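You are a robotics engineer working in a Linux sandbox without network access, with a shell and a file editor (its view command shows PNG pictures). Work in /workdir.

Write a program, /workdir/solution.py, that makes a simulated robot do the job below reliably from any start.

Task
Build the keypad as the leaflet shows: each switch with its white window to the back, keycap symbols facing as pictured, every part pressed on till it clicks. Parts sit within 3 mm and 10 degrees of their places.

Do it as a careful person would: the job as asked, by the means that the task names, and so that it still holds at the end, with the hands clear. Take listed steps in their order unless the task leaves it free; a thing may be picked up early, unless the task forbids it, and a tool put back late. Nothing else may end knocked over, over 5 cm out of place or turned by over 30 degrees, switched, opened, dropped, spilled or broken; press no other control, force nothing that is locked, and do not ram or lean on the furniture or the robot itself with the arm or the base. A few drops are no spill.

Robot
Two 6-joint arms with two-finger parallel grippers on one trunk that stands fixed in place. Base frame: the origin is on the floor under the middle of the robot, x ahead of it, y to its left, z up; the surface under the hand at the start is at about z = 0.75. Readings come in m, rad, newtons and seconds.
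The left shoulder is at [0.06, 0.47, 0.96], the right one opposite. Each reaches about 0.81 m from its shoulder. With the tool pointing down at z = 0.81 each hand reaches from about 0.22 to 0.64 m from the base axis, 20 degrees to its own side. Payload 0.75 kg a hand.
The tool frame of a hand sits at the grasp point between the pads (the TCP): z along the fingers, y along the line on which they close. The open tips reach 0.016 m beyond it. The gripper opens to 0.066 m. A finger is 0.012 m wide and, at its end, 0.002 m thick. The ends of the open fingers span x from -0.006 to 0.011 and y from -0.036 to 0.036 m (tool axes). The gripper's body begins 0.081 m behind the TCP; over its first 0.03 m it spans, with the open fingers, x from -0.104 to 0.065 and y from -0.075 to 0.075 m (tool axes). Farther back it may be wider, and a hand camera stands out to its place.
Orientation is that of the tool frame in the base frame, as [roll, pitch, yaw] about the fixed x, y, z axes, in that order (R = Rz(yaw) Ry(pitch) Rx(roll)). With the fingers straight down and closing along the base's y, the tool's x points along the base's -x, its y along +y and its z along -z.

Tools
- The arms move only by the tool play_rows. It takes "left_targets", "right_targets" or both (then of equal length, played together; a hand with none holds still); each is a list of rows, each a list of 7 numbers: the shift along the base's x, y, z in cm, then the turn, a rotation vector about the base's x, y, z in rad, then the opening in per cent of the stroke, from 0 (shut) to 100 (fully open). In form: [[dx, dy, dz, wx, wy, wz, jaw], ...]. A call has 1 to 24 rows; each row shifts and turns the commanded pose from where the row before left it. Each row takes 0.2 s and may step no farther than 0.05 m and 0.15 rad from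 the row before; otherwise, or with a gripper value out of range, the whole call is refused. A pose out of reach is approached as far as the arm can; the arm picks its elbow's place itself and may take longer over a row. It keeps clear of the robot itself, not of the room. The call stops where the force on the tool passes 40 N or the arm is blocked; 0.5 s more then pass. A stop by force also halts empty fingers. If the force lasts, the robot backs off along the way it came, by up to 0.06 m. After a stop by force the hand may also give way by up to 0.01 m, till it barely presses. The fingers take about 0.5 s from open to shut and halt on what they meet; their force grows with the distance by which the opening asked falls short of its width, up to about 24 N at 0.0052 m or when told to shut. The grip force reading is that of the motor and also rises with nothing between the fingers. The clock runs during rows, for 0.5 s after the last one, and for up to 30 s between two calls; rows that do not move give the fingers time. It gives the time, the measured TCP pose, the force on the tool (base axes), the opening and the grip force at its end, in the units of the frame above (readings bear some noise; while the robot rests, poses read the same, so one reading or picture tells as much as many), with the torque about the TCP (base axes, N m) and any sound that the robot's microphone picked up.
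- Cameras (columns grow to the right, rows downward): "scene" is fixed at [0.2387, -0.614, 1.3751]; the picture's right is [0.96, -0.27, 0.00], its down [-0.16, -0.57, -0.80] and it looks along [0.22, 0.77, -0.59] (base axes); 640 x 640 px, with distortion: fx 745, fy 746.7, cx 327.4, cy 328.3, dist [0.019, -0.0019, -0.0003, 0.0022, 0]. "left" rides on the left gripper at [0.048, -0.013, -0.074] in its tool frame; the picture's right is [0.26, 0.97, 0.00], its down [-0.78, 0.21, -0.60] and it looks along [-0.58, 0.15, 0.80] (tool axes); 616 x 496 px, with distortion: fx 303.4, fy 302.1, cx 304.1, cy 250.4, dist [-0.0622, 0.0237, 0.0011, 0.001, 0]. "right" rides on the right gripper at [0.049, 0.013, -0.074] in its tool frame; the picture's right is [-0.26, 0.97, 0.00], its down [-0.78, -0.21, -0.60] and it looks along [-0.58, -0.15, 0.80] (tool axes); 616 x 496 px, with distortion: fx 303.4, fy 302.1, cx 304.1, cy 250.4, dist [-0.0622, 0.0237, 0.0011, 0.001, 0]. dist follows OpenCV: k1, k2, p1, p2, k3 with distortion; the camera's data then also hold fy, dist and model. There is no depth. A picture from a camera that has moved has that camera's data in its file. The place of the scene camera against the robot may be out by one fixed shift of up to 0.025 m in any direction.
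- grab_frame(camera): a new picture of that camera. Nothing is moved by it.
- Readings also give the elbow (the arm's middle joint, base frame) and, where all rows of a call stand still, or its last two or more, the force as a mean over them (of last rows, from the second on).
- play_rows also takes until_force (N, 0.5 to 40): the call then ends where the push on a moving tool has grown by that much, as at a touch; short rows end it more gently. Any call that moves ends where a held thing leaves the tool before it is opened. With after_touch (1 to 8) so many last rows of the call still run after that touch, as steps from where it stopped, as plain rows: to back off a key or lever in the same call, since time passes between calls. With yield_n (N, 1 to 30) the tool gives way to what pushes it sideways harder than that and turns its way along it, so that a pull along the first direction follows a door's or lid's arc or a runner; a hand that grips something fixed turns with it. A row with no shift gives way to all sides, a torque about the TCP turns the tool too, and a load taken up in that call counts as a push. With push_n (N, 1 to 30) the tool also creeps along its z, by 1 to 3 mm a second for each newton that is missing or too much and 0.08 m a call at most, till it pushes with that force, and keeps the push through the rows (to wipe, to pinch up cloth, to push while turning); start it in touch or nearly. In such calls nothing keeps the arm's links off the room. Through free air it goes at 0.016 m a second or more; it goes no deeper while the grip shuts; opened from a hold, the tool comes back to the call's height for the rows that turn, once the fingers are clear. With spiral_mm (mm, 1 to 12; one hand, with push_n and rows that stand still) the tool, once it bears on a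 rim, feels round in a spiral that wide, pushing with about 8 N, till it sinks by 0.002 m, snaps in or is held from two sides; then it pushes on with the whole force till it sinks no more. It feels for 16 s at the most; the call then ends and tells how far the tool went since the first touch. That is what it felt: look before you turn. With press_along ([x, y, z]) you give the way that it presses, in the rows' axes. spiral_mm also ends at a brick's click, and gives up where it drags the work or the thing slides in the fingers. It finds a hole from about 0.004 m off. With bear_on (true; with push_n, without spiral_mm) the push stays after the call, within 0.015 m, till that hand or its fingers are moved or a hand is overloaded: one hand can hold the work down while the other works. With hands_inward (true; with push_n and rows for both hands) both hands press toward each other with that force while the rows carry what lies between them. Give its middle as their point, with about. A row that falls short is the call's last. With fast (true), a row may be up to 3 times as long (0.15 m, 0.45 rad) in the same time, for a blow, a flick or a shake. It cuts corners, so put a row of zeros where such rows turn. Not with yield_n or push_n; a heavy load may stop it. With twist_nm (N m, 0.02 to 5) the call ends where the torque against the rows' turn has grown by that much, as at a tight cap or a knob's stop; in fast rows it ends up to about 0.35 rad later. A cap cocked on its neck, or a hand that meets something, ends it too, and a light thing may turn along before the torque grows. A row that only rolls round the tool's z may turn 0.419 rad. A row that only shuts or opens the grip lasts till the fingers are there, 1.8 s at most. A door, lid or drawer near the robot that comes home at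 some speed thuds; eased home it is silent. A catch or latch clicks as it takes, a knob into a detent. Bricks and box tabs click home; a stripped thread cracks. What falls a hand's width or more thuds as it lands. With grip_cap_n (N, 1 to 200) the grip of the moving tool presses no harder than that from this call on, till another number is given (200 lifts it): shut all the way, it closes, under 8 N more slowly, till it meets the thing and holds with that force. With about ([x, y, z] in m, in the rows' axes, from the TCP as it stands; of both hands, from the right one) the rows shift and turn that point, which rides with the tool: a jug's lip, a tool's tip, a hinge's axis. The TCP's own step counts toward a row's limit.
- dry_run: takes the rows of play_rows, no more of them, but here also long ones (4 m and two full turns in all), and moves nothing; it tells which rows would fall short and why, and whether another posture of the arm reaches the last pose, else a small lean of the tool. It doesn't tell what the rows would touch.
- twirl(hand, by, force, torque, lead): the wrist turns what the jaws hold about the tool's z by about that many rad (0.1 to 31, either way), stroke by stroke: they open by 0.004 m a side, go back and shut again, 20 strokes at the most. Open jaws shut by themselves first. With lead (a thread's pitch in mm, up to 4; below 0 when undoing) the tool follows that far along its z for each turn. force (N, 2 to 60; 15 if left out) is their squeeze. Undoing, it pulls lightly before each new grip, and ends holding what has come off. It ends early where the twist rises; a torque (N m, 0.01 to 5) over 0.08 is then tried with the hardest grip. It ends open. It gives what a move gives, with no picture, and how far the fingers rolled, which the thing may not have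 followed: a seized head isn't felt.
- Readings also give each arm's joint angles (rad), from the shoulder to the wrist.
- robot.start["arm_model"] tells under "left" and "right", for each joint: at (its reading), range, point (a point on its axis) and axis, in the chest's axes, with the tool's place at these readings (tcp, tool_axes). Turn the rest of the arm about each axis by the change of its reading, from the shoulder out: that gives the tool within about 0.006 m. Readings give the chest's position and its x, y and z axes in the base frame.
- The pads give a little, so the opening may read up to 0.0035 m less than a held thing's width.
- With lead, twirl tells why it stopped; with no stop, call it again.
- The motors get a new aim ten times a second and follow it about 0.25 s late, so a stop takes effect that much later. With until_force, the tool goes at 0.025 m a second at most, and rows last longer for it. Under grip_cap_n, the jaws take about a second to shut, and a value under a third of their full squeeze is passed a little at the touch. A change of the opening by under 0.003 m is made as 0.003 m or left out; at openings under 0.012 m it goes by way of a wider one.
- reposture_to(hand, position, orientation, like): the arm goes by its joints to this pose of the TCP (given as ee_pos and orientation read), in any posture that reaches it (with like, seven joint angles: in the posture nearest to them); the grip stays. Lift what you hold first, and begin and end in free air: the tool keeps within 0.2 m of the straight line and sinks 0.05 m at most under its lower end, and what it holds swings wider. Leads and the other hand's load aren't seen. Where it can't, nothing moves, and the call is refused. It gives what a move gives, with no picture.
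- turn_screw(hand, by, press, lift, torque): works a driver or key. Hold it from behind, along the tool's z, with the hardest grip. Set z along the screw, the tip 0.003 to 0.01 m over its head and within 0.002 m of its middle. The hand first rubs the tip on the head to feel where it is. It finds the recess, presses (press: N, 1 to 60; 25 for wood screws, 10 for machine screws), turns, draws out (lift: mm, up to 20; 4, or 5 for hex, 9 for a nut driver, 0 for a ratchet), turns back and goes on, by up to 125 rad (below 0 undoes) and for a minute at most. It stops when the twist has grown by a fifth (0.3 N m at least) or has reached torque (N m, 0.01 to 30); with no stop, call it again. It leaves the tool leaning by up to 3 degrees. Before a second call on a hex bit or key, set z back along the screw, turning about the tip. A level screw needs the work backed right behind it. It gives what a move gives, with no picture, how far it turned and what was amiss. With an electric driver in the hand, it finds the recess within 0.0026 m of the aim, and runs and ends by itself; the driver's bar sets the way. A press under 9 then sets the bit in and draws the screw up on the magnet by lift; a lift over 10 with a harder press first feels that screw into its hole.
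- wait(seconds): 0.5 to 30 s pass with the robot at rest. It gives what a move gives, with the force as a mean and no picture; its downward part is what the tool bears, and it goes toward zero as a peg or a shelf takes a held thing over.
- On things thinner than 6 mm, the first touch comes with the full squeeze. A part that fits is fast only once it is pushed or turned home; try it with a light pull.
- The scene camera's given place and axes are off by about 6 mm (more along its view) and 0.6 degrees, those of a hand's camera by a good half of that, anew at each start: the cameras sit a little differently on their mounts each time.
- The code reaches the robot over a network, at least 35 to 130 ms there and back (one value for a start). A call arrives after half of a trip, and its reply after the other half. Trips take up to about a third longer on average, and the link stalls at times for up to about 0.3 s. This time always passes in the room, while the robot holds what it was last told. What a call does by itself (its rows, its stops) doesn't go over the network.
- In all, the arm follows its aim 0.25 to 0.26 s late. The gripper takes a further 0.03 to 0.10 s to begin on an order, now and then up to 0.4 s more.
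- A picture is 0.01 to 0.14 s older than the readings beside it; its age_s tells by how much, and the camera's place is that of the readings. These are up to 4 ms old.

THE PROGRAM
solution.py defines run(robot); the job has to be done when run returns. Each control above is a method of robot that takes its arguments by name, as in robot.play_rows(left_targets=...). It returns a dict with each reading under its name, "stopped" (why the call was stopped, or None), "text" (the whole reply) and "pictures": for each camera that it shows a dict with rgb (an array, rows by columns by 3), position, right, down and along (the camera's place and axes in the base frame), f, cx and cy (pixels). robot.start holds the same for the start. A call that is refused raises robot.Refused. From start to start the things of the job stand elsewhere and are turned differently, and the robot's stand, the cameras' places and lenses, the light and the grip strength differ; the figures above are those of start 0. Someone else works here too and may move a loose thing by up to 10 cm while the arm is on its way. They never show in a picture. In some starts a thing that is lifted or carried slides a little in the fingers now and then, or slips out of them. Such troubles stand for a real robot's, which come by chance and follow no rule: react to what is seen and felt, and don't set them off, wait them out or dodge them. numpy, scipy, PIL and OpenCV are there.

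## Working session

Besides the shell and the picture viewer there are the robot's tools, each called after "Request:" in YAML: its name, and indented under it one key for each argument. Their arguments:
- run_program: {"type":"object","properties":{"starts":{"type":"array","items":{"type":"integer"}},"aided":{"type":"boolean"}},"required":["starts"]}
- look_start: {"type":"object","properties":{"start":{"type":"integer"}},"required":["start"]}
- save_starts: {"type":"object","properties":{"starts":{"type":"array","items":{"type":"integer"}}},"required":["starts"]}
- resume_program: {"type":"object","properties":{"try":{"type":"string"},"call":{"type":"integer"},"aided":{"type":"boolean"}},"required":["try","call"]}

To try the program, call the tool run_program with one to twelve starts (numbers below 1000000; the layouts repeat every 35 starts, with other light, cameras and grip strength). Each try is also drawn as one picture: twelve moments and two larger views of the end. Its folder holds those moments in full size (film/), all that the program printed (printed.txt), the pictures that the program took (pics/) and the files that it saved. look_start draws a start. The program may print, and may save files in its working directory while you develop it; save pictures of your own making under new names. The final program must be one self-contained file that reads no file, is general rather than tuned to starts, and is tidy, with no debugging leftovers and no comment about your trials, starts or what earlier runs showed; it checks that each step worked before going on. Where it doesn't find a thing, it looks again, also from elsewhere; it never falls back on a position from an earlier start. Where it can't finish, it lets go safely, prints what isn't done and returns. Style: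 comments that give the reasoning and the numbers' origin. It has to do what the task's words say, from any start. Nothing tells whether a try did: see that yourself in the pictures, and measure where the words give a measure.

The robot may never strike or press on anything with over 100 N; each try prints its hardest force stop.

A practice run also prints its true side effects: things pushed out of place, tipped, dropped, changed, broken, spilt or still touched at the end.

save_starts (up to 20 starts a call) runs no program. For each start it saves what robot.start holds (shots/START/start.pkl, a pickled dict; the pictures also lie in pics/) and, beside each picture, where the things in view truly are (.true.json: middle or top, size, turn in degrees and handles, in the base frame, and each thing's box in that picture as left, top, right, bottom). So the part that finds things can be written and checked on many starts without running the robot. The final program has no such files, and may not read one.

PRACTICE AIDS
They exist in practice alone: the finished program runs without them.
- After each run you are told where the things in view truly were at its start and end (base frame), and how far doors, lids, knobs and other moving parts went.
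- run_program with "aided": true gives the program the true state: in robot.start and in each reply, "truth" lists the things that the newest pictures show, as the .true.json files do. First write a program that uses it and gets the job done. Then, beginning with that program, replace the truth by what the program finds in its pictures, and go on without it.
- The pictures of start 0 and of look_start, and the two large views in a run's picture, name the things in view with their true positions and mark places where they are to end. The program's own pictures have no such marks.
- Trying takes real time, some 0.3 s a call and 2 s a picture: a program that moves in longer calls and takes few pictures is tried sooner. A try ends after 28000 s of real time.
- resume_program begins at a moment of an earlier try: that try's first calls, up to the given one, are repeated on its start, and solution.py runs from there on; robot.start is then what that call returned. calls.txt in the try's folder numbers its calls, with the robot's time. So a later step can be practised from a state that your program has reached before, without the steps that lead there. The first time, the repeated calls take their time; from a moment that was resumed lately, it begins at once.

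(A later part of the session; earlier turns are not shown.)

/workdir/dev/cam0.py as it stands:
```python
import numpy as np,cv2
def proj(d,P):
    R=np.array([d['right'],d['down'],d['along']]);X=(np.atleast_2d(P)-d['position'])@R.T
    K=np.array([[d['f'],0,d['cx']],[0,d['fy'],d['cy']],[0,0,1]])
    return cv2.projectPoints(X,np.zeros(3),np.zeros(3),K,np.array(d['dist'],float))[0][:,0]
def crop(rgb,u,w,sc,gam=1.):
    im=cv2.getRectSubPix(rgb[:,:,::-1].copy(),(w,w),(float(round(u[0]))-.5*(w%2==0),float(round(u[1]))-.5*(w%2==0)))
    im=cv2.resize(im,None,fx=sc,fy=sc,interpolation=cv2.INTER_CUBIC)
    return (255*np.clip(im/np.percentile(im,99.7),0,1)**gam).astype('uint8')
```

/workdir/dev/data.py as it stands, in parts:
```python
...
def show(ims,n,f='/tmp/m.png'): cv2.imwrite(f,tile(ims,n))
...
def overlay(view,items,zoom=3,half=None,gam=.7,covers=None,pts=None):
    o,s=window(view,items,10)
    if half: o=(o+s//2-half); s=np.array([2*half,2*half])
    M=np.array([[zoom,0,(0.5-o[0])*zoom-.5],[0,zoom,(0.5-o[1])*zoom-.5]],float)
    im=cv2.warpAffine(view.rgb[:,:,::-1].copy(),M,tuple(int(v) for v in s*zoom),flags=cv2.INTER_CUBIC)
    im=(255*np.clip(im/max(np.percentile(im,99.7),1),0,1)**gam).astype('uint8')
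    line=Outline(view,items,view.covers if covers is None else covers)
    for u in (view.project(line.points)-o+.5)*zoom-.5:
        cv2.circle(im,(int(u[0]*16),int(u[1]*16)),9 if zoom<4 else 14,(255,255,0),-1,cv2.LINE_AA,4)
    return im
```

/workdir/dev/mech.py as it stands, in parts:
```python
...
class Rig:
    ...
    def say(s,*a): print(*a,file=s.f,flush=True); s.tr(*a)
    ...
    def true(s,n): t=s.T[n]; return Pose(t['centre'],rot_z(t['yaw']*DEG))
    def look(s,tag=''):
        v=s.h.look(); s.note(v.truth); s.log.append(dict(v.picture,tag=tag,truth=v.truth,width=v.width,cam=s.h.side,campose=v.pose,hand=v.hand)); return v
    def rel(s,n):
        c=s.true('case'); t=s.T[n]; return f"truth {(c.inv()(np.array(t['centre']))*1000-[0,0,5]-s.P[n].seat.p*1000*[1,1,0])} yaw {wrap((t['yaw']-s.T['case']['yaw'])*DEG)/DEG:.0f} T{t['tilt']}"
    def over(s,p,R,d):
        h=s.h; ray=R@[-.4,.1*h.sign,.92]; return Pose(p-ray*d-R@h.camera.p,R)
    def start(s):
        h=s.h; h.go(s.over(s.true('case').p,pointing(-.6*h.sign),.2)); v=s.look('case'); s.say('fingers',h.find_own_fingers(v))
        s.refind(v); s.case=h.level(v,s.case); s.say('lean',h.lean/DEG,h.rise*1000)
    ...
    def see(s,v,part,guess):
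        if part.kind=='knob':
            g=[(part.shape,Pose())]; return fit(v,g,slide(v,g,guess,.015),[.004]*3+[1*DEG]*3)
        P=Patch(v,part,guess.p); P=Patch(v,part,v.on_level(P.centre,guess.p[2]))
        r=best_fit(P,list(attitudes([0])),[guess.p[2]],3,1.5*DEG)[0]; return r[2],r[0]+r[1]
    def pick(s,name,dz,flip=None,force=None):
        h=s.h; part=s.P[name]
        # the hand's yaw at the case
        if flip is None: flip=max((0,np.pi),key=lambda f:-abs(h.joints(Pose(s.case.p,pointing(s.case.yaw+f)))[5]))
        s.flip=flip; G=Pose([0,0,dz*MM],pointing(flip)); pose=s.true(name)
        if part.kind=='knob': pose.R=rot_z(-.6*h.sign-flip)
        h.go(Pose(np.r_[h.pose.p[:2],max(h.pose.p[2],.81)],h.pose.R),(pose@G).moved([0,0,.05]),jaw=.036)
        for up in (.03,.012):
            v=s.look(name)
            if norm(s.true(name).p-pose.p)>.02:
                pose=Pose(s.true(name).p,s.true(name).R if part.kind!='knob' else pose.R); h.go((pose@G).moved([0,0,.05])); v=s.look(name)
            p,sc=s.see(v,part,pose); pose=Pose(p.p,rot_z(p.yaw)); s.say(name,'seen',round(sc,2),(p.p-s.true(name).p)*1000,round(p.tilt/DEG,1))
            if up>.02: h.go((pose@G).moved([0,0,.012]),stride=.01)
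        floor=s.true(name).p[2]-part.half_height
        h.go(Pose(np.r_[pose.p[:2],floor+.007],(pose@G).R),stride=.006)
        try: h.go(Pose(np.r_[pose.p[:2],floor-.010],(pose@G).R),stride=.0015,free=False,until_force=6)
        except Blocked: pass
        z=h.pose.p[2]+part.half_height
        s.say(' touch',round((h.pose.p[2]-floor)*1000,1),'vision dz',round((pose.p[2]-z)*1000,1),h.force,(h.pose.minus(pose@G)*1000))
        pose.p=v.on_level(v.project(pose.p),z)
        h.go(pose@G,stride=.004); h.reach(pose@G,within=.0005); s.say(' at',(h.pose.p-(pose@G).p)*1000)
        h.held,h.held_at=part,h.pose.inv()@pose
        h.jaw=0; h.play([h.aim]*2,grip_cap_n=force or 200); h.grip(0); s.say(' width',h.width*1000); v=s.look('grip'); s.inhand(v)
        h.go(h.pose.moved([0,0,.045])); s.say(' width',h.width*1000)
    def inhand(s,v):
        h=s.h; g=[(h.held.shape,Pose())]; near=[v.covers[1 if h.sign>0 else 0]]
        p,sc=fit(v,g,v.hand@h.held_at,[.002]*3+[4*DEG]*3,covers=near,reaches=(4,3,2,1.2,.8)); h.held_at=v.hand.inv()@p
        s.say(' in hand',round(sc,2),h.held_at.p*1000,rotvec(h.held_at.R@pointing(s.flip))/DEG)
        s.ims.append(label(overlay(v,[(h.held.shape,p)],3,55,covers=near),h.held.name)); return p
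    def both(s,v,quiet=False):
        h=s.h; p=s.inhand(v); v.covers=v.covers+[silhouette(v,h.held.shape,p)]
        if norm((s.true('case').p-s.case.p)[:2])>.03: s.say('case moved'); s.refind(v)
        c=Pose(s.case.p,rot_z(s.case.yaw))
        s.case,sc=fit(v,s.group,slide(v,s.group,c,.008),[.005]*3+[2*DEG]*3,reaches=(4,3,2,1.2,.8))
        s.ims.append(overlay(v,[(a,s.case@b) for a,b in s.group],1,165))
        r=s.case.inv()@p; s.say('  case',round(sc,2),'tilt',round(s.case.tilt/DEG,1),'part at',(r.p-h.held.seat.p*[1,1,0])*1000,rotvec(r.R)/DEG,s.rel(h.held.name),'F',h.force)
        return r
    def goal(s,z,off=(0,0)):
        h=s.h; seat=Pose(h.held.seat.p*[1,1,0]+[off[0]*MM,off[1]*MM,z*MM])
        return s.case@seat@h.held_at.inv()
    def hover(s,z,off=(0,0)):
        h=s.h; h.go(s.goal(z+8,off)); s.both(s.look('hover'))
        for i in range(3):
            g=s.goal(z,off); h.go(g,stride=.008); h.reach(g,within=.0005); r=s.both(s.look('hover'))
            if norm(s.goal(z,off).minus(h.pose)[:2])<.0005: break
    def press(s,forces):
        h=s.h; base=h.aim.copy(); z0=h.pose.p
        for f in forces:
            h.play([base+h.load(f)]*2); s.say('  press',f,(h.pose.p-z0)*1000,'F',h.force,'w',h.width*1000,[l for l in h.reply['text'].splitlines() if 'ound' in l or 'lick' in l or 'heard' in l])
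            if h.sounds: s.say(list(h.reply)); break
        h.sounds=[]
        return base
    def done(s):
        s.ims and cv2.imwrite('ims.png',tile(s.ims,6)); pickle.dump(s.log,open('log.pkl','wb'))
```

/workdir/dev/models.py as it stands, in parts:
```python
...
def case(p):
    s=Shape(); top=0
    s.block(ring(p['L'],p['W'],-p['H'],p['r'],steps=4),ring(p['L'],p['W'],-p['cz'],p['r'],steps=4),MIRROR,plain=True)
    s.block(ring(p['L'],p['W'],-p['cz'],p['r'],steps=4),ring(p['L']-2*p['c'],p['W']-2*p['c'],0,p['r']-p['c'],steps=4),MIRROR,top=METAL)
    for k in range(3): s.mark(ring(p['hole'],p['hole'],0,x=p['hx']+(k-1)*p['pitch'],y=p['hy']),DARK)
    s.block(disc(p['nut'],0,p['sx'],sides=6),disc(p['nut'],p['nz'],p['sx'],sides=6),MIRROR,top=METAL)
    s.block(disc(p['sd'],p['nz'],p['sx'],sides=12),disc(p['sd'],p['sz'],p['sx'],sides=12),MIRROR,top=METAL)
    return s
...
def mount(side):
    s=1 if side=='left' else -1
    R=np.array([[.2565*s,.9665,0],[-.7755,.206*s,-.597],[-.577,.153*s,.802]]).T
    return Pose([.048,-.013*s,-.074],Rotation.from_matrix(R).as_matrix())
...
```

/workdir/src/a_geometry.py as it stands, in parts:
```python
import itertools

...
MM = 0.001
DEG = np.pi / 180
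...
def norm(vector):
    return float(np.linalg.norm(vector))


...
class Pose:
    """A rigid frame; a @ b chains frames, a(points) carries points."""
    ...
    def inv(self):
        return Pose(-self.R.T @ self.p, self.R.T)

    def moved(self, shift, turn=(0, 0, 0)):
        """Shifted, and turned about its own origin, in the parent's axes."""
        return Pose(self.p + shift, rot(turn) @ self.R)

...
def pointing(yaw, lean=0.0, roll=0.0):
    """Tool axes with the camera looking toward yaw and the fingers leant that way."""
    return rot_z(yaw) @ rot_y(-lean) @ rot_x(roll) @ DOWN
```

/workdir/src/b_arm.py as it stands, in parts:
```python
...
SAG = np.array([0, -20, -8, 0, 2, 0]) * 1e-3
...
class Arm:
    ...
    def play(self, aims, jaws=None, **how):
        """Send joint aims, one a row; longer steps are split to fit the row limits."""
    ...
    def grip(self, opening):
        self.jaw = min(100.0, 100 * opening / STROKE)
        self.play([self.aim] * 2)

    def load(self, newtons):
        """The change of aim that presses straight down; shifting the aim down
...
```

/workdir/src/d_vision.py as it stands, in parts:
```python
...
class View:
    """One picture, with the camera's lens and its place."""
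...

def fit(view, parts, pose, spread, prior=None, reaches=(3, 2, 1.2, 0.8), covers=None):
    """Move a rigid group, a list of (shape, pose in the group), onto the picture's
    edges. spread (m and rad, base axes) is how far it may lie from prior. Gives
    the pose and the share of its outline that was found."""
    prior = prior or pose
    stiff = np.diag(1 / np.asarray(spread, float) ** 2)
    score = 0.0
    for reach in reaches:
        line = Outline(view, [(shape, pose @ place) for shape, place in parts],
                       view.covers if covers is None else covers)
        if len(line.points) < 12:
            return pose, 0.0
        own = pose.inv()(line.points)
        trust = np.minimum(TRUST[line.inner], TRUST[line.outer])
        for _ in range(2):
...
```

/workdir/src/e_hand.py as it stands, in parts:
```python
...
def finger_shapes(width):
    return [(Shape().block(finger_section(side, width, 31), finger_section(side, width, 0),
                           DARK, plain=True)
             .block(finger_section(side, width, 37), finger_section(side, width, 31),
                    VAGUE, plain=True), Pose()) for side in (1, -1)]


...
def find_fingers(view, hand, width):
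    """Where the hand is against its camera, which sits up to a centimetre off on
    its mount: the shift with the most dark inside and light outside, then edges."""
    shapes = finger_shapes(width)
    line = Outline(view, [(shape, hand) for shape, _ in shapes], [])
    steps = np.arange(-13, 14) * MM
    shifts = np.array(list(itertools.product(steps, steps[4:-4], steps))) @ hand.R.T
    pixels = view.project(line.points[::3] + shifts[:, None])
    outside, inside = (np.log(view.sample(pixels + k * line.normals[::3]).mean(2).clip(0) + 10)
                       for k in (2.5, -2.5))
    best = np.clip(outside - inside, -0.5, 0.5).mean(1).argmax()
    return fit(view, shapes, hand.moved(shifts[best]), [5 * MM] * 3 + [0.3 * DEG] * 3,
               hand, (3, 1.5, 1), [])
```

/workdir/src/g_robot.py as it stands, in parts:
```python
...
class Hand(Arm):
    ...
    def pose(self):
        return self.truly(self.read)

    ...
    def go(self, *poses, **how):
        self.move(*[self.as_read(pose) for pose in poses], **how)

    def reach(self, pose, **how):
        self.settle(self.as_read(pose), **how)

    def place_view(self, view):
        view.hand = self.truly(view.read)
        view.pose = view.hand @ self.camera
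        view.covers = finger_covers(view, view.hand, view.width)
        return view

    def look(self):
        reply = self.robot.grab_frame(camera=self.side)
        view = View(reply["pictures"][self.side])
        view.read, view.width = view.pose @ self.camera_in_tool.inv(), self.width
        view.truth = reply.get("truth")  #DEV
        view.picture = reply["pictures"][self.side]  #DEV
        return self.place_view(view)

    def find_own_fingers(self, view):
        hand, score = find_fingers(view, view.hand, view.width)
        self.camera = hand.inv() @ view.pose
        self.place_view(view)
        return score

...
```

Request:
run_program:
  starts: [128,163,10]
  aided: true

```text
start 128: the program ran to its end; ended at 67 s after 58 calls; force stops 0; side effects: none; picture: runs/017_start128/film.png
truly, at the start (base frame, m): keypad case middle [0.439, 0.067, 0.767], turned 149.0 degrees; blue key switch middle [0.293, 0.303, 0.759], turned -11.0 degrees; orange key switch middle [0.492, 0.164, 0.759], turned -137.0 degrees; purple key switch middle [0.445, 0.338, 0.759], turned -66.0 degrees; yellow keycap middle [0.403, 0.229, 0.764], turned -99.0 degrees; green keycap middle [0.263, 0.266, 0.755], turned 164.0 degrees; red keycap middle [0.317, 0.073, 0.755], turned -141.0 degrees; volume knob middle [0.284, 0.163, 0.758], turned -63.0 degrees; keycap rack middle [0.399, -0.07, 0.755], turned -90.0 degrees; fuse middle [0.407, -0.253, 0.77], turned -90.0 degrees; switch rack middle [0.399, 0.25, 0.755], turned -90.0 degrees; fuse cap middle [0.407, -0.305, 0.78], turned -90.0 degrees; leaflet middle [0.633, 0.05, 0.883], turned -89.0 degrees; power valve middle [0.549, -0.253, 0.8], turned -90.0 degrees; preamp valve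 middle [0.477, -0.305, 0.789], turned -90.0 degrees; valve rack middle [0.477, -0.305, 0.76], turned -90.0 degrees
truly, at the end (base frame, m): keypad case middle [0.439, 0.067, 0.767], turned 149.0 degrees; blue key switch middle [0.297, 0.307, 0.759], turned -13.0 degrees; orange key switch middle [0.523, 0.226, 0.758], turned 178.0 degrees; yellow keycap middle [0.403, 0.229, 0.764], turned -99.0 degrees; green keycap middle [0.263, 0.266, 0.755], turned 164.0 degrees; red keycap middle [0.317, 0.073, 0.755], turned -141.0 degrees; volume knob middle [0.284, 0.163, 0.758], turned -63.0 degrees; switch rack middle [0.399, 0.25, 0.755], turned -90.0 degrees; leaflet middle [0.633, 0.05, 0.883], turned -89.0 degrees; keycap rack middle [0.399, -0.07, 0.755], turned -90.0 degrees; fuse middle [0.407, -0.253, 0.77], turned -90.0 degrees; fuse cap middle [0.407, -0.305, 0.78], turned -90.0 degrees; power valve middle [0.549, -0.253, 0.8], turned -90.0 degrees; preamp valve middle [0.477, -0.305, 0.789], turned -90.0 degrees; valve rack middle [0.477, -0.305, 0.76], turned -90.0 degrees; rectifier valve middle [0.549, -0.305, 0.804], turned -90.0 degrees

start 163: the program ran to its end; ended at 59 s after 54 calls; force stops 1, the hardest at 40 N; side effects: none; picture: runs/017_start163/film.png
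truly, at the start (base frame, m): keypad case middle [0.439, 0.067, 0.767], turned 149.0 degrees; blue key switch middle [0.293, 0.303, 0.759], turned -11.0 degrees; orange key switch middle [0.492, 0.164, 0.759], turned -137.0 degrees; purple key switch middle [0.445, 0.338, 0.759], turned -66.0 degrees; yellow keycap middle [0.403, 0.229, 0.764], turned -99.0 degrees; green keycap middle [0.263, 0.266, 0.755], turned 164.0 degrees; red keycap middle [0.317, 0.073, 0.755], turned -141.0 degrees; volume knob middle [0.284, 0.163, 0.758], turned -63.0 degrees; keycap rack middle [0.399, -0.07, 0.755], turned -90.0 degrees; switch rack middle [0.399, 0.25, 0.755], turned -90.0 degrees; fuse middle [0.407, -0.253, 0.77], turned -90.0 degrees; preamp valve middle [0.477, -0.253, 0.789], turned -90.0 degrees; fuse cap middle [0.407, -0.305, 0.78], turned -90.0 degrees; power valve middle [0.549, -0.253, 0.8], turned -90.0 degrees; leaflet middle [0.633, 0.05, 0.883], turned -89.0 degrees; valve rack middle [0.477, -0.305, 0.76], turned -90.0 degrees
truly, at the end (base frame, m): keypad case middle [0.439, 0.067, 0.767], turned 149.0 degrees; blue key switch middle [0.3, 0.319, 0.757], turned -12.0 degrees; orange key switch middle [0.435, 0.166, 0.758], turned -12.0 degrees; purple key switch middle [0.444, 0.322, 0.758], turned -60.0 degrees; yellow keycap middle [0.403, 0.229, 0.764], turned -99.0 degrees; green keycap middle [0.197, 0.314, 0.755], turned 153.0 degrees; red keycap middle [0.317, 0.073, 0.755], turned -141.0 degrees; volume knob middle [0.284, 0.163, 0.758], turned -63.0 degrees; switch rack middle [0.399, 0.25, 0.755], turned -90.0 degrees; leaflet middle [0.633, 0.05, 0.883], turned -89.0 degrees; keycap rack middle [0.399, -0.07, 0.755], turned -90.0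 degrees; fuse middle [0.407, -0.253, 0.77], turned -90.0 degrees; preamp valve middle [0.477, -0.253, 0.789], turned -90.0 degrees; fuse cap middle [0.407, -0.305, 0.78], turned -90.0 degrees; power valve middle [0.549, -0.253, 0.8], turned -90.0 degrees; valve rack middle [0.477, -0.305, 0.76], turned -90.0 degrees

start 10: the program ran to its end; ended at 224 s after 201 calls; force stops 0; side effects: none; picture: runs/017_start10/film.png
truly, at the start (base frame, m): keypad case middle [0.459, 0.04, 0.767], turned -90.0 degrees; blue key switch middle [0.4, 0.116, 0.759], turned -114.0 degrees; orange key switch middle [0.348, 0.117, 0.759], turned -79.0 degrees; purple key switch middle [0.452, 0.292, 0.759], turned -18.0 degrees; yellow keycap middle [0.562, 0.143, 0.755], turned -61.0 degrees; green keycap middle [0.388, 0.042, 0.755], turned 15.0 degrees; red keycap middle [0.273, -0.01, 0.755], turned 132.0 degrees; volume knob middle [0.549, 0.015, 0.758], turned 11.0 degrees; keycap rack middle [0.449, -0.12, 0.755], turned -90.0 degrees; switch rack middle [0.449, 0.2, 0.755], turned -90.0 degrees; preamp valve middle [0.527, -0.303, 0.789], turned -90.0 degrees; power valve middle [0.599, -0.303, 0.8], turned -90.0 degrees; pilot lamp lens middle [0.457, -0.407, 0.778], turned -90.0 degrees; valve rack middle [0.527, -0.355, 0.76], turned -90.0 degrees; rectifier valve middle [0.599, -0.355, 0.804], turned -90.0 degrees; preamp valve middle [0.527, -0.407, 0.789], turned -90.0 degrees
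truly, at the end (base frame, m): keypad case middle [0.459, 0.04, 0.767], turned -90.0 degrees; blue key switch middle [0.404, 0.115, 0.758], turned -111.0 degrees; orange key switch middle [0.31, 0.105, 0.757], turned -83.0 degrees; purple key switch middle [0.449, 0.291, 0.759], turned -13.0 degrees; yellow keycap middle [0.562, 0.143, 0.755], turned -61.0 degrees; green keycap middle [0.388, 0.042, 0.755], turned 15.0 degrees; red keycap middle [0.273, -0.01, 0.755], turned 132.0 degrees; volume knob middle [0.549, 0.015, 0.758], turned 11.0 degrees; switch rack middle [0.449, 0.2, 0.755], turned -90.0 degrees; keycap rack middle [0.449, -0.12, 0.755], turned -90.0 degrees; fuse middle [0.457, -0.303, 0.77], turned -90.0 degrees; preamp valve middle [0.527, -0.303, 0.789], turned -90.0 degrees; fuse cap middle [0.457, -0.355, 0.78], turned -90.0 degrees; leaflet middle [0.705, 0.055, 0.883], turned -94.0 degrees; preamp valve middle [0.527, -0.355, 0.789], turned -90.0 degrees; power valve middle [0.599, -0.303, 0.8], turned -90.0 degrees
```

```bash
cd /workdir && grep -h "RESULT\|lean\|touch" runs/017_start*/out.txt | sed 's/  */ /g' | cut -c1-130 | sed 's/\(vision dz [-0-9.]*\).*/\1/' | tr '\n' ' ' | sed 's/touch/\ntouch/g; s/lean/\n\nlean/g'
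```

```text
lean [-2.9 2.5 0. ] 1.7727323918818039  
touch 3.1 vision dz 1.1 RESULT 2 None [w11.9 dz-5.8 T2] [w11.9 dz-5.7 T1] [w11.9 dz-5.7 T2]  
touch 2.6 vision dz 1.3 RESULT 2 10 [w13.0 dz-4.3 T6] [w13.0 dz-4.0 T8] [w13.0 dz-4.2 T6]  
touch 3.0 vision dz 1.7 RESULT -2 None [w15.4 dz-1.2 T2] [w14.5 dz-1.4 T4] [w14.5 dz-1.6 T1]  
touch 3.8 vision dz 0.3 RESULT -2 10 [w13.0 dz-3.8 T7] [w13.0 dz-4.0 T8] [w13.0 dz-4.4 T6]  
touch 2.9 vision dz 1.5 RESULT 1.2 10 [w12.8 dz-4.3 T1] [w12.8 dz-4.3 T2] [w12.8 dz-4.8 T1]  
touch 2.9 vision dz 1.0 RESULT 1.2 None [w3.1 dz-8.2 T10] [w3.1 dz-8.4 T10] [w3.1 dz-8.0 T10]  
touch 3.1 vision dz 1.2 RESULT -3.5 None [w14.3 dz0.4 T5] [w14.3 dz1.3 T6] [w14.3 dz0.9 T5]  
touch 2.8 vision dz 1.6 RESULT 2.5 None [w12.3 dz-4.9 T6] [w12.3 dz-4.4 T7] [w12.3 dz-4.7 T6]  
touch 3.0 vision dz 1.1 RESULT -1.5 None [w14.3 dz-0.6 T5] [w14.3 dz-0.8 T6] [w14.3 dz-0.2 T5]  
touch 3.0 vision dz 1.2 RESULT 1.5 15 stopped in row 5 (left hand): the held thing left the tool; the commanded pose is now the measured one 

lean [ 0.6 -0.8 0. ] 7.371864931966177  
touch 7.7 vision dz -6.6 RESULT 2 None [w13.8 dz-7.3 T15] [w13.8 dz-7.3 T15] [w13.8 dz-6.5 T16]  
touch 7.9 vision dz -6.3 RESULT 2 10 stopped in row 2 (left hand): the held thing left the tool; the commanded pose is now the measured one  
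touch 9.5 vision dz -14.5 RESULT -2 None [w0.0 dz-53.5 T79] [w0.0 dz-83.0 T79] [w0.0 dz-55.6 T79] 

lean [ 0.9 -0.6 0. ] 8.756199054648416  
touch 9.2 vision dz -7.4 RESULT 2 None stopped in row 1 (left hand): the force on the tool passed its limit at 40 N (the readings are from after the stop);  
touch 9.2 vision dz -6.8 RESULT 2 10 [w14.4 dz-7.6 T13] [w14.4 dz-7.6 T13] [w14.4 dz-7.1 T13]  
touch 9.0 vision dz -27.6 RESULT -2 None out of reach 
```

```bash
cd /workdir && head -2 runs/017_start*/out.txt; cat > /tmp/a.py <<'E'
import sys,time; sys.path.insert(0,'/workdir/dev')
from mech import *
from data import *
from models import mount
from cam0 import crop
ims=[]
for s in (128,163,10):
    L=pickle.load(open(f'/workdir/runs/017_start{s}/log.pkl','rb'))
    for d in L[:2]:
        v=View(d); h0=v.pose@mount('left').inv()@TIPS_IN_TOOL; h,sc=find_fingers(v,h0,d['width']); print(s,d['width'],(h0.inv()@h).p*1000,round(sc,2),d['age_s'],(h0.inv()@d['hand']).p*1000)
        if d is L[0]: ims.append(overlay(v,[(a,h) for a,_ in finger_shapes(d['width'])],1,230)[30:330])
show(ims,3)
E
python /tmp/a.py
```

```text
==> runs/017_start10/out.txt <==
fingers 0.8928970251645576
case 0.67

==> runs/017_start128/out.txt <==
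fingers 0.7554761627924722
case 0.59

==> runs/017_start163/out.txt <==
fingers 0.7704878077088789
case 0.63
128 0.066 [ 6.5 -3.  -7.4] 0.76 0.051 [-1.1  0.  -0.2]
128 0.0359 [4.3 0.2 0.4] 0.82 0.049 [-1.1  0.2 -7.6]
163 0.0661 [-1.7 -2.9  4.4] 0.89 0.03 [-0.3 -0.8 -0.2]
163 0.0361 [-1.8 -2.9  4.8] 0.9 0.022 [-0.3 -0.6 -9. ]
10 0.066 [ 1.2 -0.8 -1.3] 0.9 0.09 [-1.2 -0.5 -0.6]
10 0.0361 [ 1.  -0.8 -1. ] 0.89 0.079 [-0.5 -1.2 -2.5]
```

View /tmp/m.png

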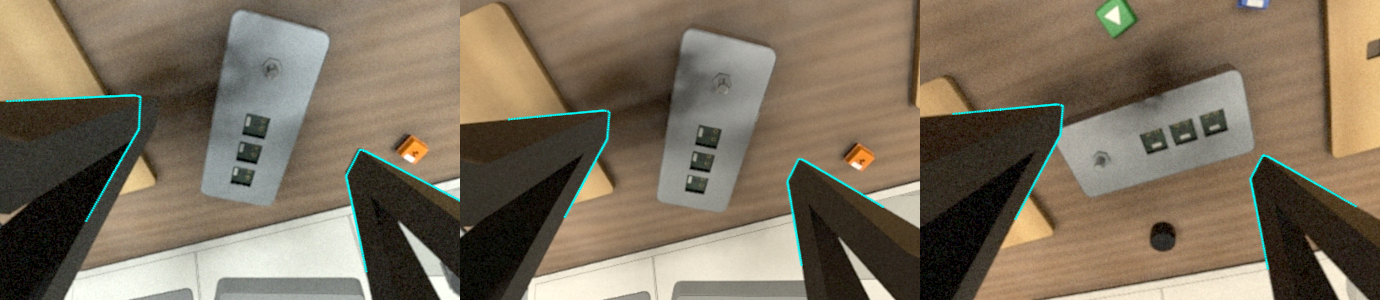

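```bash
cd /workdir && python - <<'E'
s=open('src/e_hand.py').read()
old=s[s.index("    best = np.clip(outside - inside"):]
new='''    contrast = np.clip(outside - inside, -0.3, 0.3).mean(1)
    fits = []
    for _ in range(5):
        best = shifts[contrast.argmax()]
        contrast[np.linalg.norm(shifts - best, axis=1) < 3.5 * MM] = -1
        fits.append(fit(view, shapes, hand.moved(best), [5 * MM] * 3 + [0.3 * DEG] * 3,
                        hand, (3, 1.5, 1), []))
    return max(fits, key=lambda result: result[1])
'''
open('src/e_hand.py','w').write(s.replace(old,new))
s=open('src/d_vision.py').read()
s=s.replace("""reaches=(3, 2, 1.2, 0.8), covers=None):""","""reaches=(3, 2, 1.2, 0.8), covers=None,
        axes=np.eye(3)):""").replace("""    stiff = np.diag(1 / np.asarray(spread, float) ** 2)
""","""    both = np.kron(np.eye(2), axes)
    stiff = both / np.asarray(spread, float) ** 2 @ both.T
""").replace("(m and rad, base axes)","(m and rad, along and about axes)")
open('src/d_vision.py','w').write(s)
s=open('src/g_robot.py').read()
s=s.replace('''    def look(self):
        reply = self.robot.grab_frame(camera=self.side)
        view = View(reply["pictures"][self.side])
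''','''    def look(self, frames=1):
        """A picture; the mean of several frames has less grain."""
        replies = [self.robot.grab_frame(camera=self.side) for _ in range(frames)]
        reply = replies[-1]  #DEV
        pictures = [reply["pictures"][self.side] for reply in replies]
        view = View(dict(pictures[-1], rgb=np.mean([p["rgb"] for p in pictures], 0, np.float32)))
''').replace('view.picture = reply["pictures"][self.side]','view.picture = dict(pictures[-1], rgb=view.rgb.astype(np.float16))')
s=s.replace('''    def find_own_fingers(self, view):
        hand, score = find_fingers(view, view.hand, view.width)
        self.camera = hand.inv() @ view.pose
        self.place_view(view)
''','''    def find_own_fingers(self, views):
        """In the mean of pictures from several places only the fingers stay sharp."""
        blend = copy.copy(views[0])
        blend.image = np.mean([view.image for view in views], 0)
        hand, score = find_fingers(blend, blend.hand, blend.width)
        self.camera = hand.inv() @ blend.pose
        for view in views:
            self.place_view(view)
''')
open('src/g_robot.py','w').write(s)
s=open('src/a_geometry.py').read().replace("import itertools","import copy\nimport itertools"); open('src/a_geometry.py','w').write(s)
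s=open('dev/data.py').read().replace("view.rgb[:,:,::-1].copy()","view.rgb[:,:,::-1].astype('f')"); open('dev/data.py','w').write(s)
s=open('dev/cam0.py').read().replace("rgb[:,:,::-1].copy()","rgb[:,:,::-1].astype('f')"); open('dev/cam0.py','w').write(s)
s=open('dev/mech.py').read()
s=s.replace("def look(s,tag=''):\n        v=s.h.look();","def look(s,tag='',n=1):\n        v=s.h.look(n);")
s=s.replace("h=s.h; h.go(s.over(s.true('case').p,pointing(-.6*h.sign),.2)); v=s.look('case'); s.say('fingers',h.find_own_fingers(v))",
"h=s.h; V=[View(s.robot.start['pictures'][h.side])]; V[0].read=h.read; V[0].width=h.width; h.place_view(V[0])\n        for y,d in ((.3,.3),(-.6,.2)): h.go(s.over(s.true('case').p,pointing(y*h.sign),d)); V.append(s.look('case'))\n        v=V[-1]; s.say('fingers',h.find_own_fingers(V),'bright',v.rgb.mean())")
s=s.replace("[.002]*3+[4*DEG]*3,covers=near,","[.002,.0004,.001,5*DEG,4*DEG,1.5*DEG],covers=near,axes=v.hand.R,")
s=s.replace("s.look('hover')","s.look('hover',2)")
s=s.replace("h.held,h.held_at=part,h.pose.inv()@pose","h.held,h.held_at=part,h.pose.inv()@pose; h.held_at=Pose(h.held_at.p*[1,0,1],G.R.T)")
s=s.replace("        s.ims.append(overlay(v,[(a,s.case@b) for a,b in s.group],1,165))\n","")
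open('dev/mech.py','w').write(s)
E
cat > solution.py <<'E'
import sys; sys.path.insert(0,'/workdir/dev')
from mech import *
def run(robot):
    r=Rig(robot); h=r.h
    try:
        r.start()
        for name,dz,hov,seat in [('blue switch',-2.5,11,3.5),('orange switch',-2.5,11,3.5),('yellow cap',-3,17,13),('knob',-2,22,15)]:
            r.pick(name,dz); r.hover(hov)
            try: h.go(r.goal(seat-4),stride=.0015,free=False,until_force=5)
            except Blocked as e: pass
            x=r.both(r.look('down',2))
            h.grip(.026); h.go(h.pose.moved([0,0,.025])); v=r.look('released'); r.say('RELEASED',r.rel(name))
            part=r.P[name]; top=r.case@Pose(part.seat.p*[1,1,0]+[0,0,.002+part.seat.p[2]+part.half_height],pointing(r.flip))
            h.grip(0); h.go(top.moved([0,0,.008])); h.reach(top.moved([0,0,.008]))
            try: h.go(top.moved([0,0,-.01]),stride=.0015,free=False,until_force=5)
            except Blocked as e: pass
            r.say(' tips at',(r.case.inv()@h.pose).p*1000-part.seat.p*[1000,0,0],h.sounds)
            try: r.press([4,8,12,16,20,24])
            except Blocked as e: r.say(e)
            h.play([h.q+SAG]); h.go(h.pose.moved([0,0,.03]),jaw=.04); v=r.look('after'); r.say('AFTER',r.rel(name))
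            p,sc=r.see(v,part,r.case@part.seat); x=r.case.inv()@p; r.say(' seen',sc,x.p*1000)
            r.group.append((part.shape,part.seat))
    except Blocked as e: r.say(e)
    finally: r.done()
E
```

```text
(no output)
```

Request:
run_program:
  starts: [163]
  aided: true

```text
start 163: the program ran to its end; ended at 187 s after 211 calls; force stops 0; side effects: none; picture: runs/018_start163/film.png
truly, at the start (base frame, m): keypad case middle [0.439, 0.067, 0.767], turned 149.0 degrees; blue key switch middle [0.293, 0.303, 0.759], turned -11.0 degrees; orange key switch middle [0.492, 0.164, 0.759], turned -137.0 degrees; purple key switch middle [0.445, 0.338, 0.759], turned -66.0 degrees; yellow keycap middle [0.403, 0.229, 0.764], turned -99.0 degrees; green keycap middle [0.263, 0.266, 0.755], turned 164.0 degrees; red keycap middle [0.317, 0.073, 0.755], turned -141.0 degrees; volume knob middle [0.284, 0.163, 0.758], turned -63.0 degrees; keycap rack middle [0.399, -0.07, 0.755], turned -90.0 degrees; switch rack middle [0.399, 0.25, 0.755], turned -90.0 degrees; fuse middle [0.407, -0.253, 0.77], turned -90.0 degrees; preamp valve middle [0.477, -0.253, 0.789], turned -90.0 degrees; fuse cap middle [0.407, -0.305, 0.78], turned -90.0 degrees; power valve middle [0.549, -0.253, 0.8], turned -90.0 degrees; leaflet middle [0.633, 0.05, 0.883], turned -89.0 degrees; valve rack middle [0.477, -0.305, 0.76], turned -90.0 degrees
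truly, at the end (base frame, m): keypad case middle [0.439, 0.067, 0.767], turned 149.0 degrees; blue key switch middle [0.472, 0.047, 0.773], turned 149.0 degrees; orange key switch middle [0.456, 0.057, 0.774], turned 149.0 degrees; yellow keycap middle [0.484, 0.04, 0.78], turned 149.0 degrees; green keycap middle [0.263, 0.266, 0.755], turned 164.0 degrees; red keycap middle [0.317, 0.073, 0.755], turned -141.0 degrees; volume knob middle [0.408, 0.085, 0.782], turned -60.0 degrees; keycap rack middle [0.399, -0.07, 0.755], turned -90.0 degrees; switch rack middle [0.399, 0.25, 0.755], turned -90.0 degrees; leaflet middle [0.633, 0.05, 0.883], turned -89.0 degrees; fuse middle [0.407, -0.253, 0.77], turned -90.0 degrees; preamp valve middle [0.477, -0.253, 0.789], turned -90.0 degrees; fuse cap middle [0.407, -0.305, 0.78], turned -90.0 degrees; power valve middle [0.549, -0.253, 0.8], turned -90.0 degrees; valve rack middle [0.477, -0.305, 0.76], turned -90.0 degrees; pilot lamp lens middle [0.407, -0.357, 0.778], turned -90.0 degrees
```

```bash
cd /workdir && cat runs/018_start*/out.txt | sed 's/  */ /g' | cut -c1-260
```

```text
fingers 0.9750793937010842 bright 83.129
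case 0.7
lean [-0.3 -1.5 0. ] -0.6513640057990155
blue switch seen 1.7 [1.5 3.5 1.8] 0.1
blue switch seen 1.6 [1. 3.9 1.2] 0.1
 touch -0.1 vision dz 1.3 [0.1 0.3 1.3] [ 0.4 -0.2 -7.8 -0.1 0.7 -0.1]
 at [-0.5 0.3 -0.1]
 width 14.4
 in hand 0.48 [ 0.4 -0.1 -3. ] [ 3.7 -0. -0.3]
 width 14.4
 in hand 0.62 [ 0.7 -0.1 -3.2] [ 4.6 -0.7 -0.3]
 case 0.7 tilt 1.5 part at [ 5. 2.7 13. ] [ 0.3 -0.5 0. ] truth [ 5.1 2.4 13. ] yaw 0 T1 F [-12.9 15.3 0.6]
 in hand 0.65 [ 1. -0.2 -3.7] [ 4.9 -0.8 -0.3]
 case 0.71 tilt 1.4 part at [ 0.4 -0.6 14.6] [-0.2 0.2 0.1] truth [-0. -0.7 14. ] yaw 0 T1 F [-13.5 15.1 1.9]
 in hand 0.65 [ 0.9 -0.3 -3.7] [ 5.2 -0.8 -0.3]
 case 0.7 tilt 1.6 part at [-0.5 0.5 11.6] [ 0.3 0.1 -0. ] truth [-0.5 0.1 11. ] yaw 0 T1 F [-3.6 2.8 -1.6]
 in hand 0.6 [ 1.2 -0.3 -3.9] [ 5.4 -0.4 0. ]
 case 0.69 tilt 1.6 part at [ 0.6 -0.6 7.9] [ 0.2 -0.4 -0.4] truth [-0. -0.7 7. ] yaw 0 T1 F [ 16.2 -16.1 -3.3]
 in hand 0.71 [ 0.9 -0.2 -3.6] [ 5.4 -1.4 0.1]
 case 0.74 tilt 1.5 part at [0.2 0.6 4.2] [ 1.1 0.8 -0.9] truth [-0.5 0.1 4. ] yaw 0 T1 F [ 13.4 -14.3 0.9]
RELEASED truth [-0. -0.7 2. ] yaw 0 T0
 tips at [ 1.3 -0.2 21.8] []
 press 4 [-0.8 1.3 -8.6] F [-4.4 5.5 0.7] w 0.0 []
 press 8 [ -0.8 1.4 -10.3] F [-10.9 11.3 7.1] w 0.0 []
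 press 12 [ -0.7 1.3 -11.5] F [-6.1 7.6 13.3] w 0.0 ['heard: snap']
 press 16 [ -0.5 1.4 -11.6] F [-9.1 10.1 20.5] w 0.0 []
 press 20 [ -0.4 1.4 -11.7] F [-8.3 8.4 27.6] w 0.0 []
 press 24 [ -0.2 1.4 -11.7] F [ 2. -1.3 34.6] w 0.0 []
AFTER truth [-0. -0.7 1. ] yaw 0 T0
 seen 1.6186428649504991 [-37.1 1.1 3.3]
orange switch seen 1.82 [1. 1.9 2.6] 0.4
orange switch seen 1.78 [1.1 2.8 1.5] 0.4
 touch 0.1 vision dz 1.5 [ 0.3 -0.9 0.5] [-2.2 1.3 -8. 5.7 10.6 0.4]
 at [ 0.2 -1.1 0.9]
 width 14.4
 in hand 0.67 [-0.7 0. -1.9] [ 6.1 -0. -0.4]
 width 14.4
 in hand 0.57 [-0.5 0.1 -2.5] [ 6. -0.4 -0.4]
 case 0.71 tilt 0.7 part at [ 1.4 -3. 18.1] [0.7 0.6 0.5] truth [ 0.8 -2.8 18. ] yaw 0 T1 F [-11.1 13.1 0.9]
 in hand 0.59 [-0.2 0. -3. ] [ 6.1 -0.7 -0.6]
 case 0.73 tilt 1.2 part at [0.4 2. 9.6] [-0.5 0.5 0.2] truth [0.5 1.7 9. ] yaw 0 T0 F [ 9.6 -12.4 -2.5]
 in hand 0.58 [ 0.3 -0.1 -3.1] [ 6.6 2.2 -0.3]
 case 0.64 tilt 2.0 part at [ 2.3 -1.2 10.6] [-0.3 -3.6 -0.1] truth [ 1.2 -1.4 9. ] yaw -1 T1 F [-10.4 10.5 0.5]
 in hand 0.6 [ 0.3 -0.2 -3.6] [ 8. 0.2 -0.3]
 case 0.71 tilt 0.8 part at [ 1.3 0.4 11.6] [ 2.6 2.2 -0.2] truth [ 0.1 0.3 10. ] yaw 0 T3 F [-2.5 3.6 -2.8]
 in hand 0.59 [ 0.4 -0.2 -3.9] [ 8. 0.1 -0.1]
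 case 0.7 tilt 0.9 part at [ 0.2 0.8 12.1] [ 2.6 2.6 -0.4] truth [-0.7 -0.2 10. ] yaw 0 T3 F [-2.7 3.3 -0.4]
RELEASED truth [-0.7 -0.2 5. ] yaw 7 T10
 tips at [ 1.7 -0.3 19.8] []
 press 4 [-1. 2.1 -4.5] F [-12.2 12.9 1.3] w 0.0 []
 press 8 [-1. 1.9 -4.8] F [-6.5 6.7 9.5] w 0.0 []
 press 12 [-0.9 1.7 -4.9] F [ 1.2 -1.1 16.8] w 0.0 []
 press 16 [-0.9 1.7 -5. ] F [ 2.4 -3.5 22.5] w 0.0 []
 press 20 [-0.8 1.7 -4.9] F [-10.9 11.4 27.9] w 0.0 []
 press 24 [-0.8 1.7 -5. ] F [-5.7 5.7 34.8] w 0.0 []
AFTER truth [-0.7 -0.2 2. ] yaw 0 T0
 seen 1.4431102816042811 [-17.7 1.1 7.2]
yellow cap seen 1.67 [1.3 2.5 2.2] 1.0
yellow cap seen 1.67 [1.3 3. 1.1] 1.0
 touch -0.5 vision dz 1.6 [-2. 1.2 0.3] [-0.8 -0.5 -3.2 2.2 2.2 -1.6]
 at [0.4 0.2 0.1]
 width 17.1
 in hand 0.79 [ 0.8 0.2 -4.6] [-3. 1.2 -0.5]
 width 17.1
 in hand 0.74 [ 1.4 -0. -5.2] [-1.3 2.8 -0.3]
 case 0.6 tilt 2.2 part at [ 4.8 -0.6 21.7] [ 1.4 0.4 -0.1] truth [ 3.6 -0.9 20. ] yaw 0 T3 F [-13.8 14.6 1.9]
 in hand 0.74 [ 1.5 -0.1 -5.4] [-0.3 2.6 0. ]
 case 0.56 tilt 2.2 part at [ 1.6 2.5 17.3] [ 0.4 -0.3 -0.8] truth [ 0.7 2. 15. ] yaw -1 T1 F [-12.6 12. 2.8]
 in hand 0.73 [ 1.4 -0.1 -5.4] [-0.1 2.3 0.1]
 case 0.55 tilt 0.3 part at [ 0.5 0.2 15. ] [ 1.4 -1.6 -0.1] truth [-0.5 0.1 14. ] yaw 0 T1 F [-14.1 13.9 1.5]
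 in hand 0.69 [ 1.5 -0.1 -5.6] [0. 2.4 0.4]
 case 0.55 tilt 2.0 part at [-0.9 0.4 17.4] [ 0.4 0.4 -0.3] truth [-2.8 -0. 15. ] yaw 0 T1 F [ 14.1 -13.1 2.2]
RELEASED truth [-12.7 1. 9. ] yaw 0 T29
 tips at [ 2.7 0.5 13.4] []
 press 4 [-0.2 1.3 -2.7] F [ 2.3 -3.8 4.3] w 0.0 []
 press 8 [-0.2 1.4 -2.9] F [ 5.8 -6.4 12.5] w 0.0 []
 press 12 [-0.1 1.6 -2.9] F [ 7.5 -7.2 16.5] w 0.0 []
 press 16 [-0.1 1.6 -3. ] F [ 4.2 -4.8 23.6] w 0.0 []
 press 20 [-0.1 1.6 -3. ] F [ 3.6 -3.7 22.5] w 0.0 []
 press 24 [-0. 1.7 -3. ] F [ 11.2 -12.2 28.9] w 0.0 []
AFTER truth [-13.6 0.5 8. ] yaw 0 T27
 seen 1.0786443521766413 [-50.7 1.4 11.3]
knob seen 0.62 [ 1.2 2.7 -2.9] 0.2
knob seen 0.45 [ 2.5 3.4 -3.1] 0.2
 touch -1.4 vision dz -1.8 [ 0.6 -0.3 -0.6] [ 0.9 -1.1 -3.5 -1.3 -4.6 -3.9]
 at [-0.4 -0.2 -0.2]
 width 21.3
 in hand 0.46 [-1.1 0. -1.9] [ 0.9 -1.7 -0. ]
 width 21.3
 in hand 0.57 [-1.1 0.1 -1.7] [-0.3 -2.7 0. ]
 case 0.51 tilt 3.1 part at [ 1.4 -4.5 28.3] [-1.6 -3.8 0.2] truth [ 2.9 -4.6 27. ] yaw 151 T4 F [-9.8 9.4 1.2]
 in hand 0.6 [-1.1 0.1 -1.5] [-0.2 -2.6 -0. ]
 case 0.47 tilt 1.7 part at [ 0.5 0.2 21.4] [ 0.9 1. -0.1] truth [ 1.2 0.2 21. ] yaw 150 T2 F [ 10.7 -10.9 -4. ]
 in hand 0.57 [-1.1 0.1 -1.6] [ 0.7 -2.9 -0.1]
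 case 0.5 tilt 2.6 part at [-0.1 -0.3 20.7] [1.6 0.4 0.1] truth [ 1.2 0.2 20. ] yaw 150 T2 F [-5.1 4.9 -0.3]
RELEASED truth [-0.2 0.5 11. ] yaw 151 T0
 tips at [-0.8 -0.4 19.8] []
 press 4 [-0.2 0. -0.1] F [-2.5 2.9 4.9] w 0.0 []
 press 8 [-0.1 0.2 -0.4] F [-5.8 5.4 11.8] w 0.0 []
 press 12 [ 0.1 0.5 -1. ] F [-3.1 3.6 17.8] w 0.0 ['heard: snap']
 press 16 [ 0.2 0.5 -1.1] F [-3.1 1.7 24.6] w 0.0 []
 press 20 [ 0.3 0.5 -1.1] F [-4.2 5.6 30.5] w 0.0 []
 press 24 [ 0.4 0.5 -1.1] F [-5. 6.2 36.9] w 0.0 []
AFTER truth [-0.2 0.5 10. ] yaw 151 T0
 seen 0.7500139639786207 [35.4 0.2 10.6]
```

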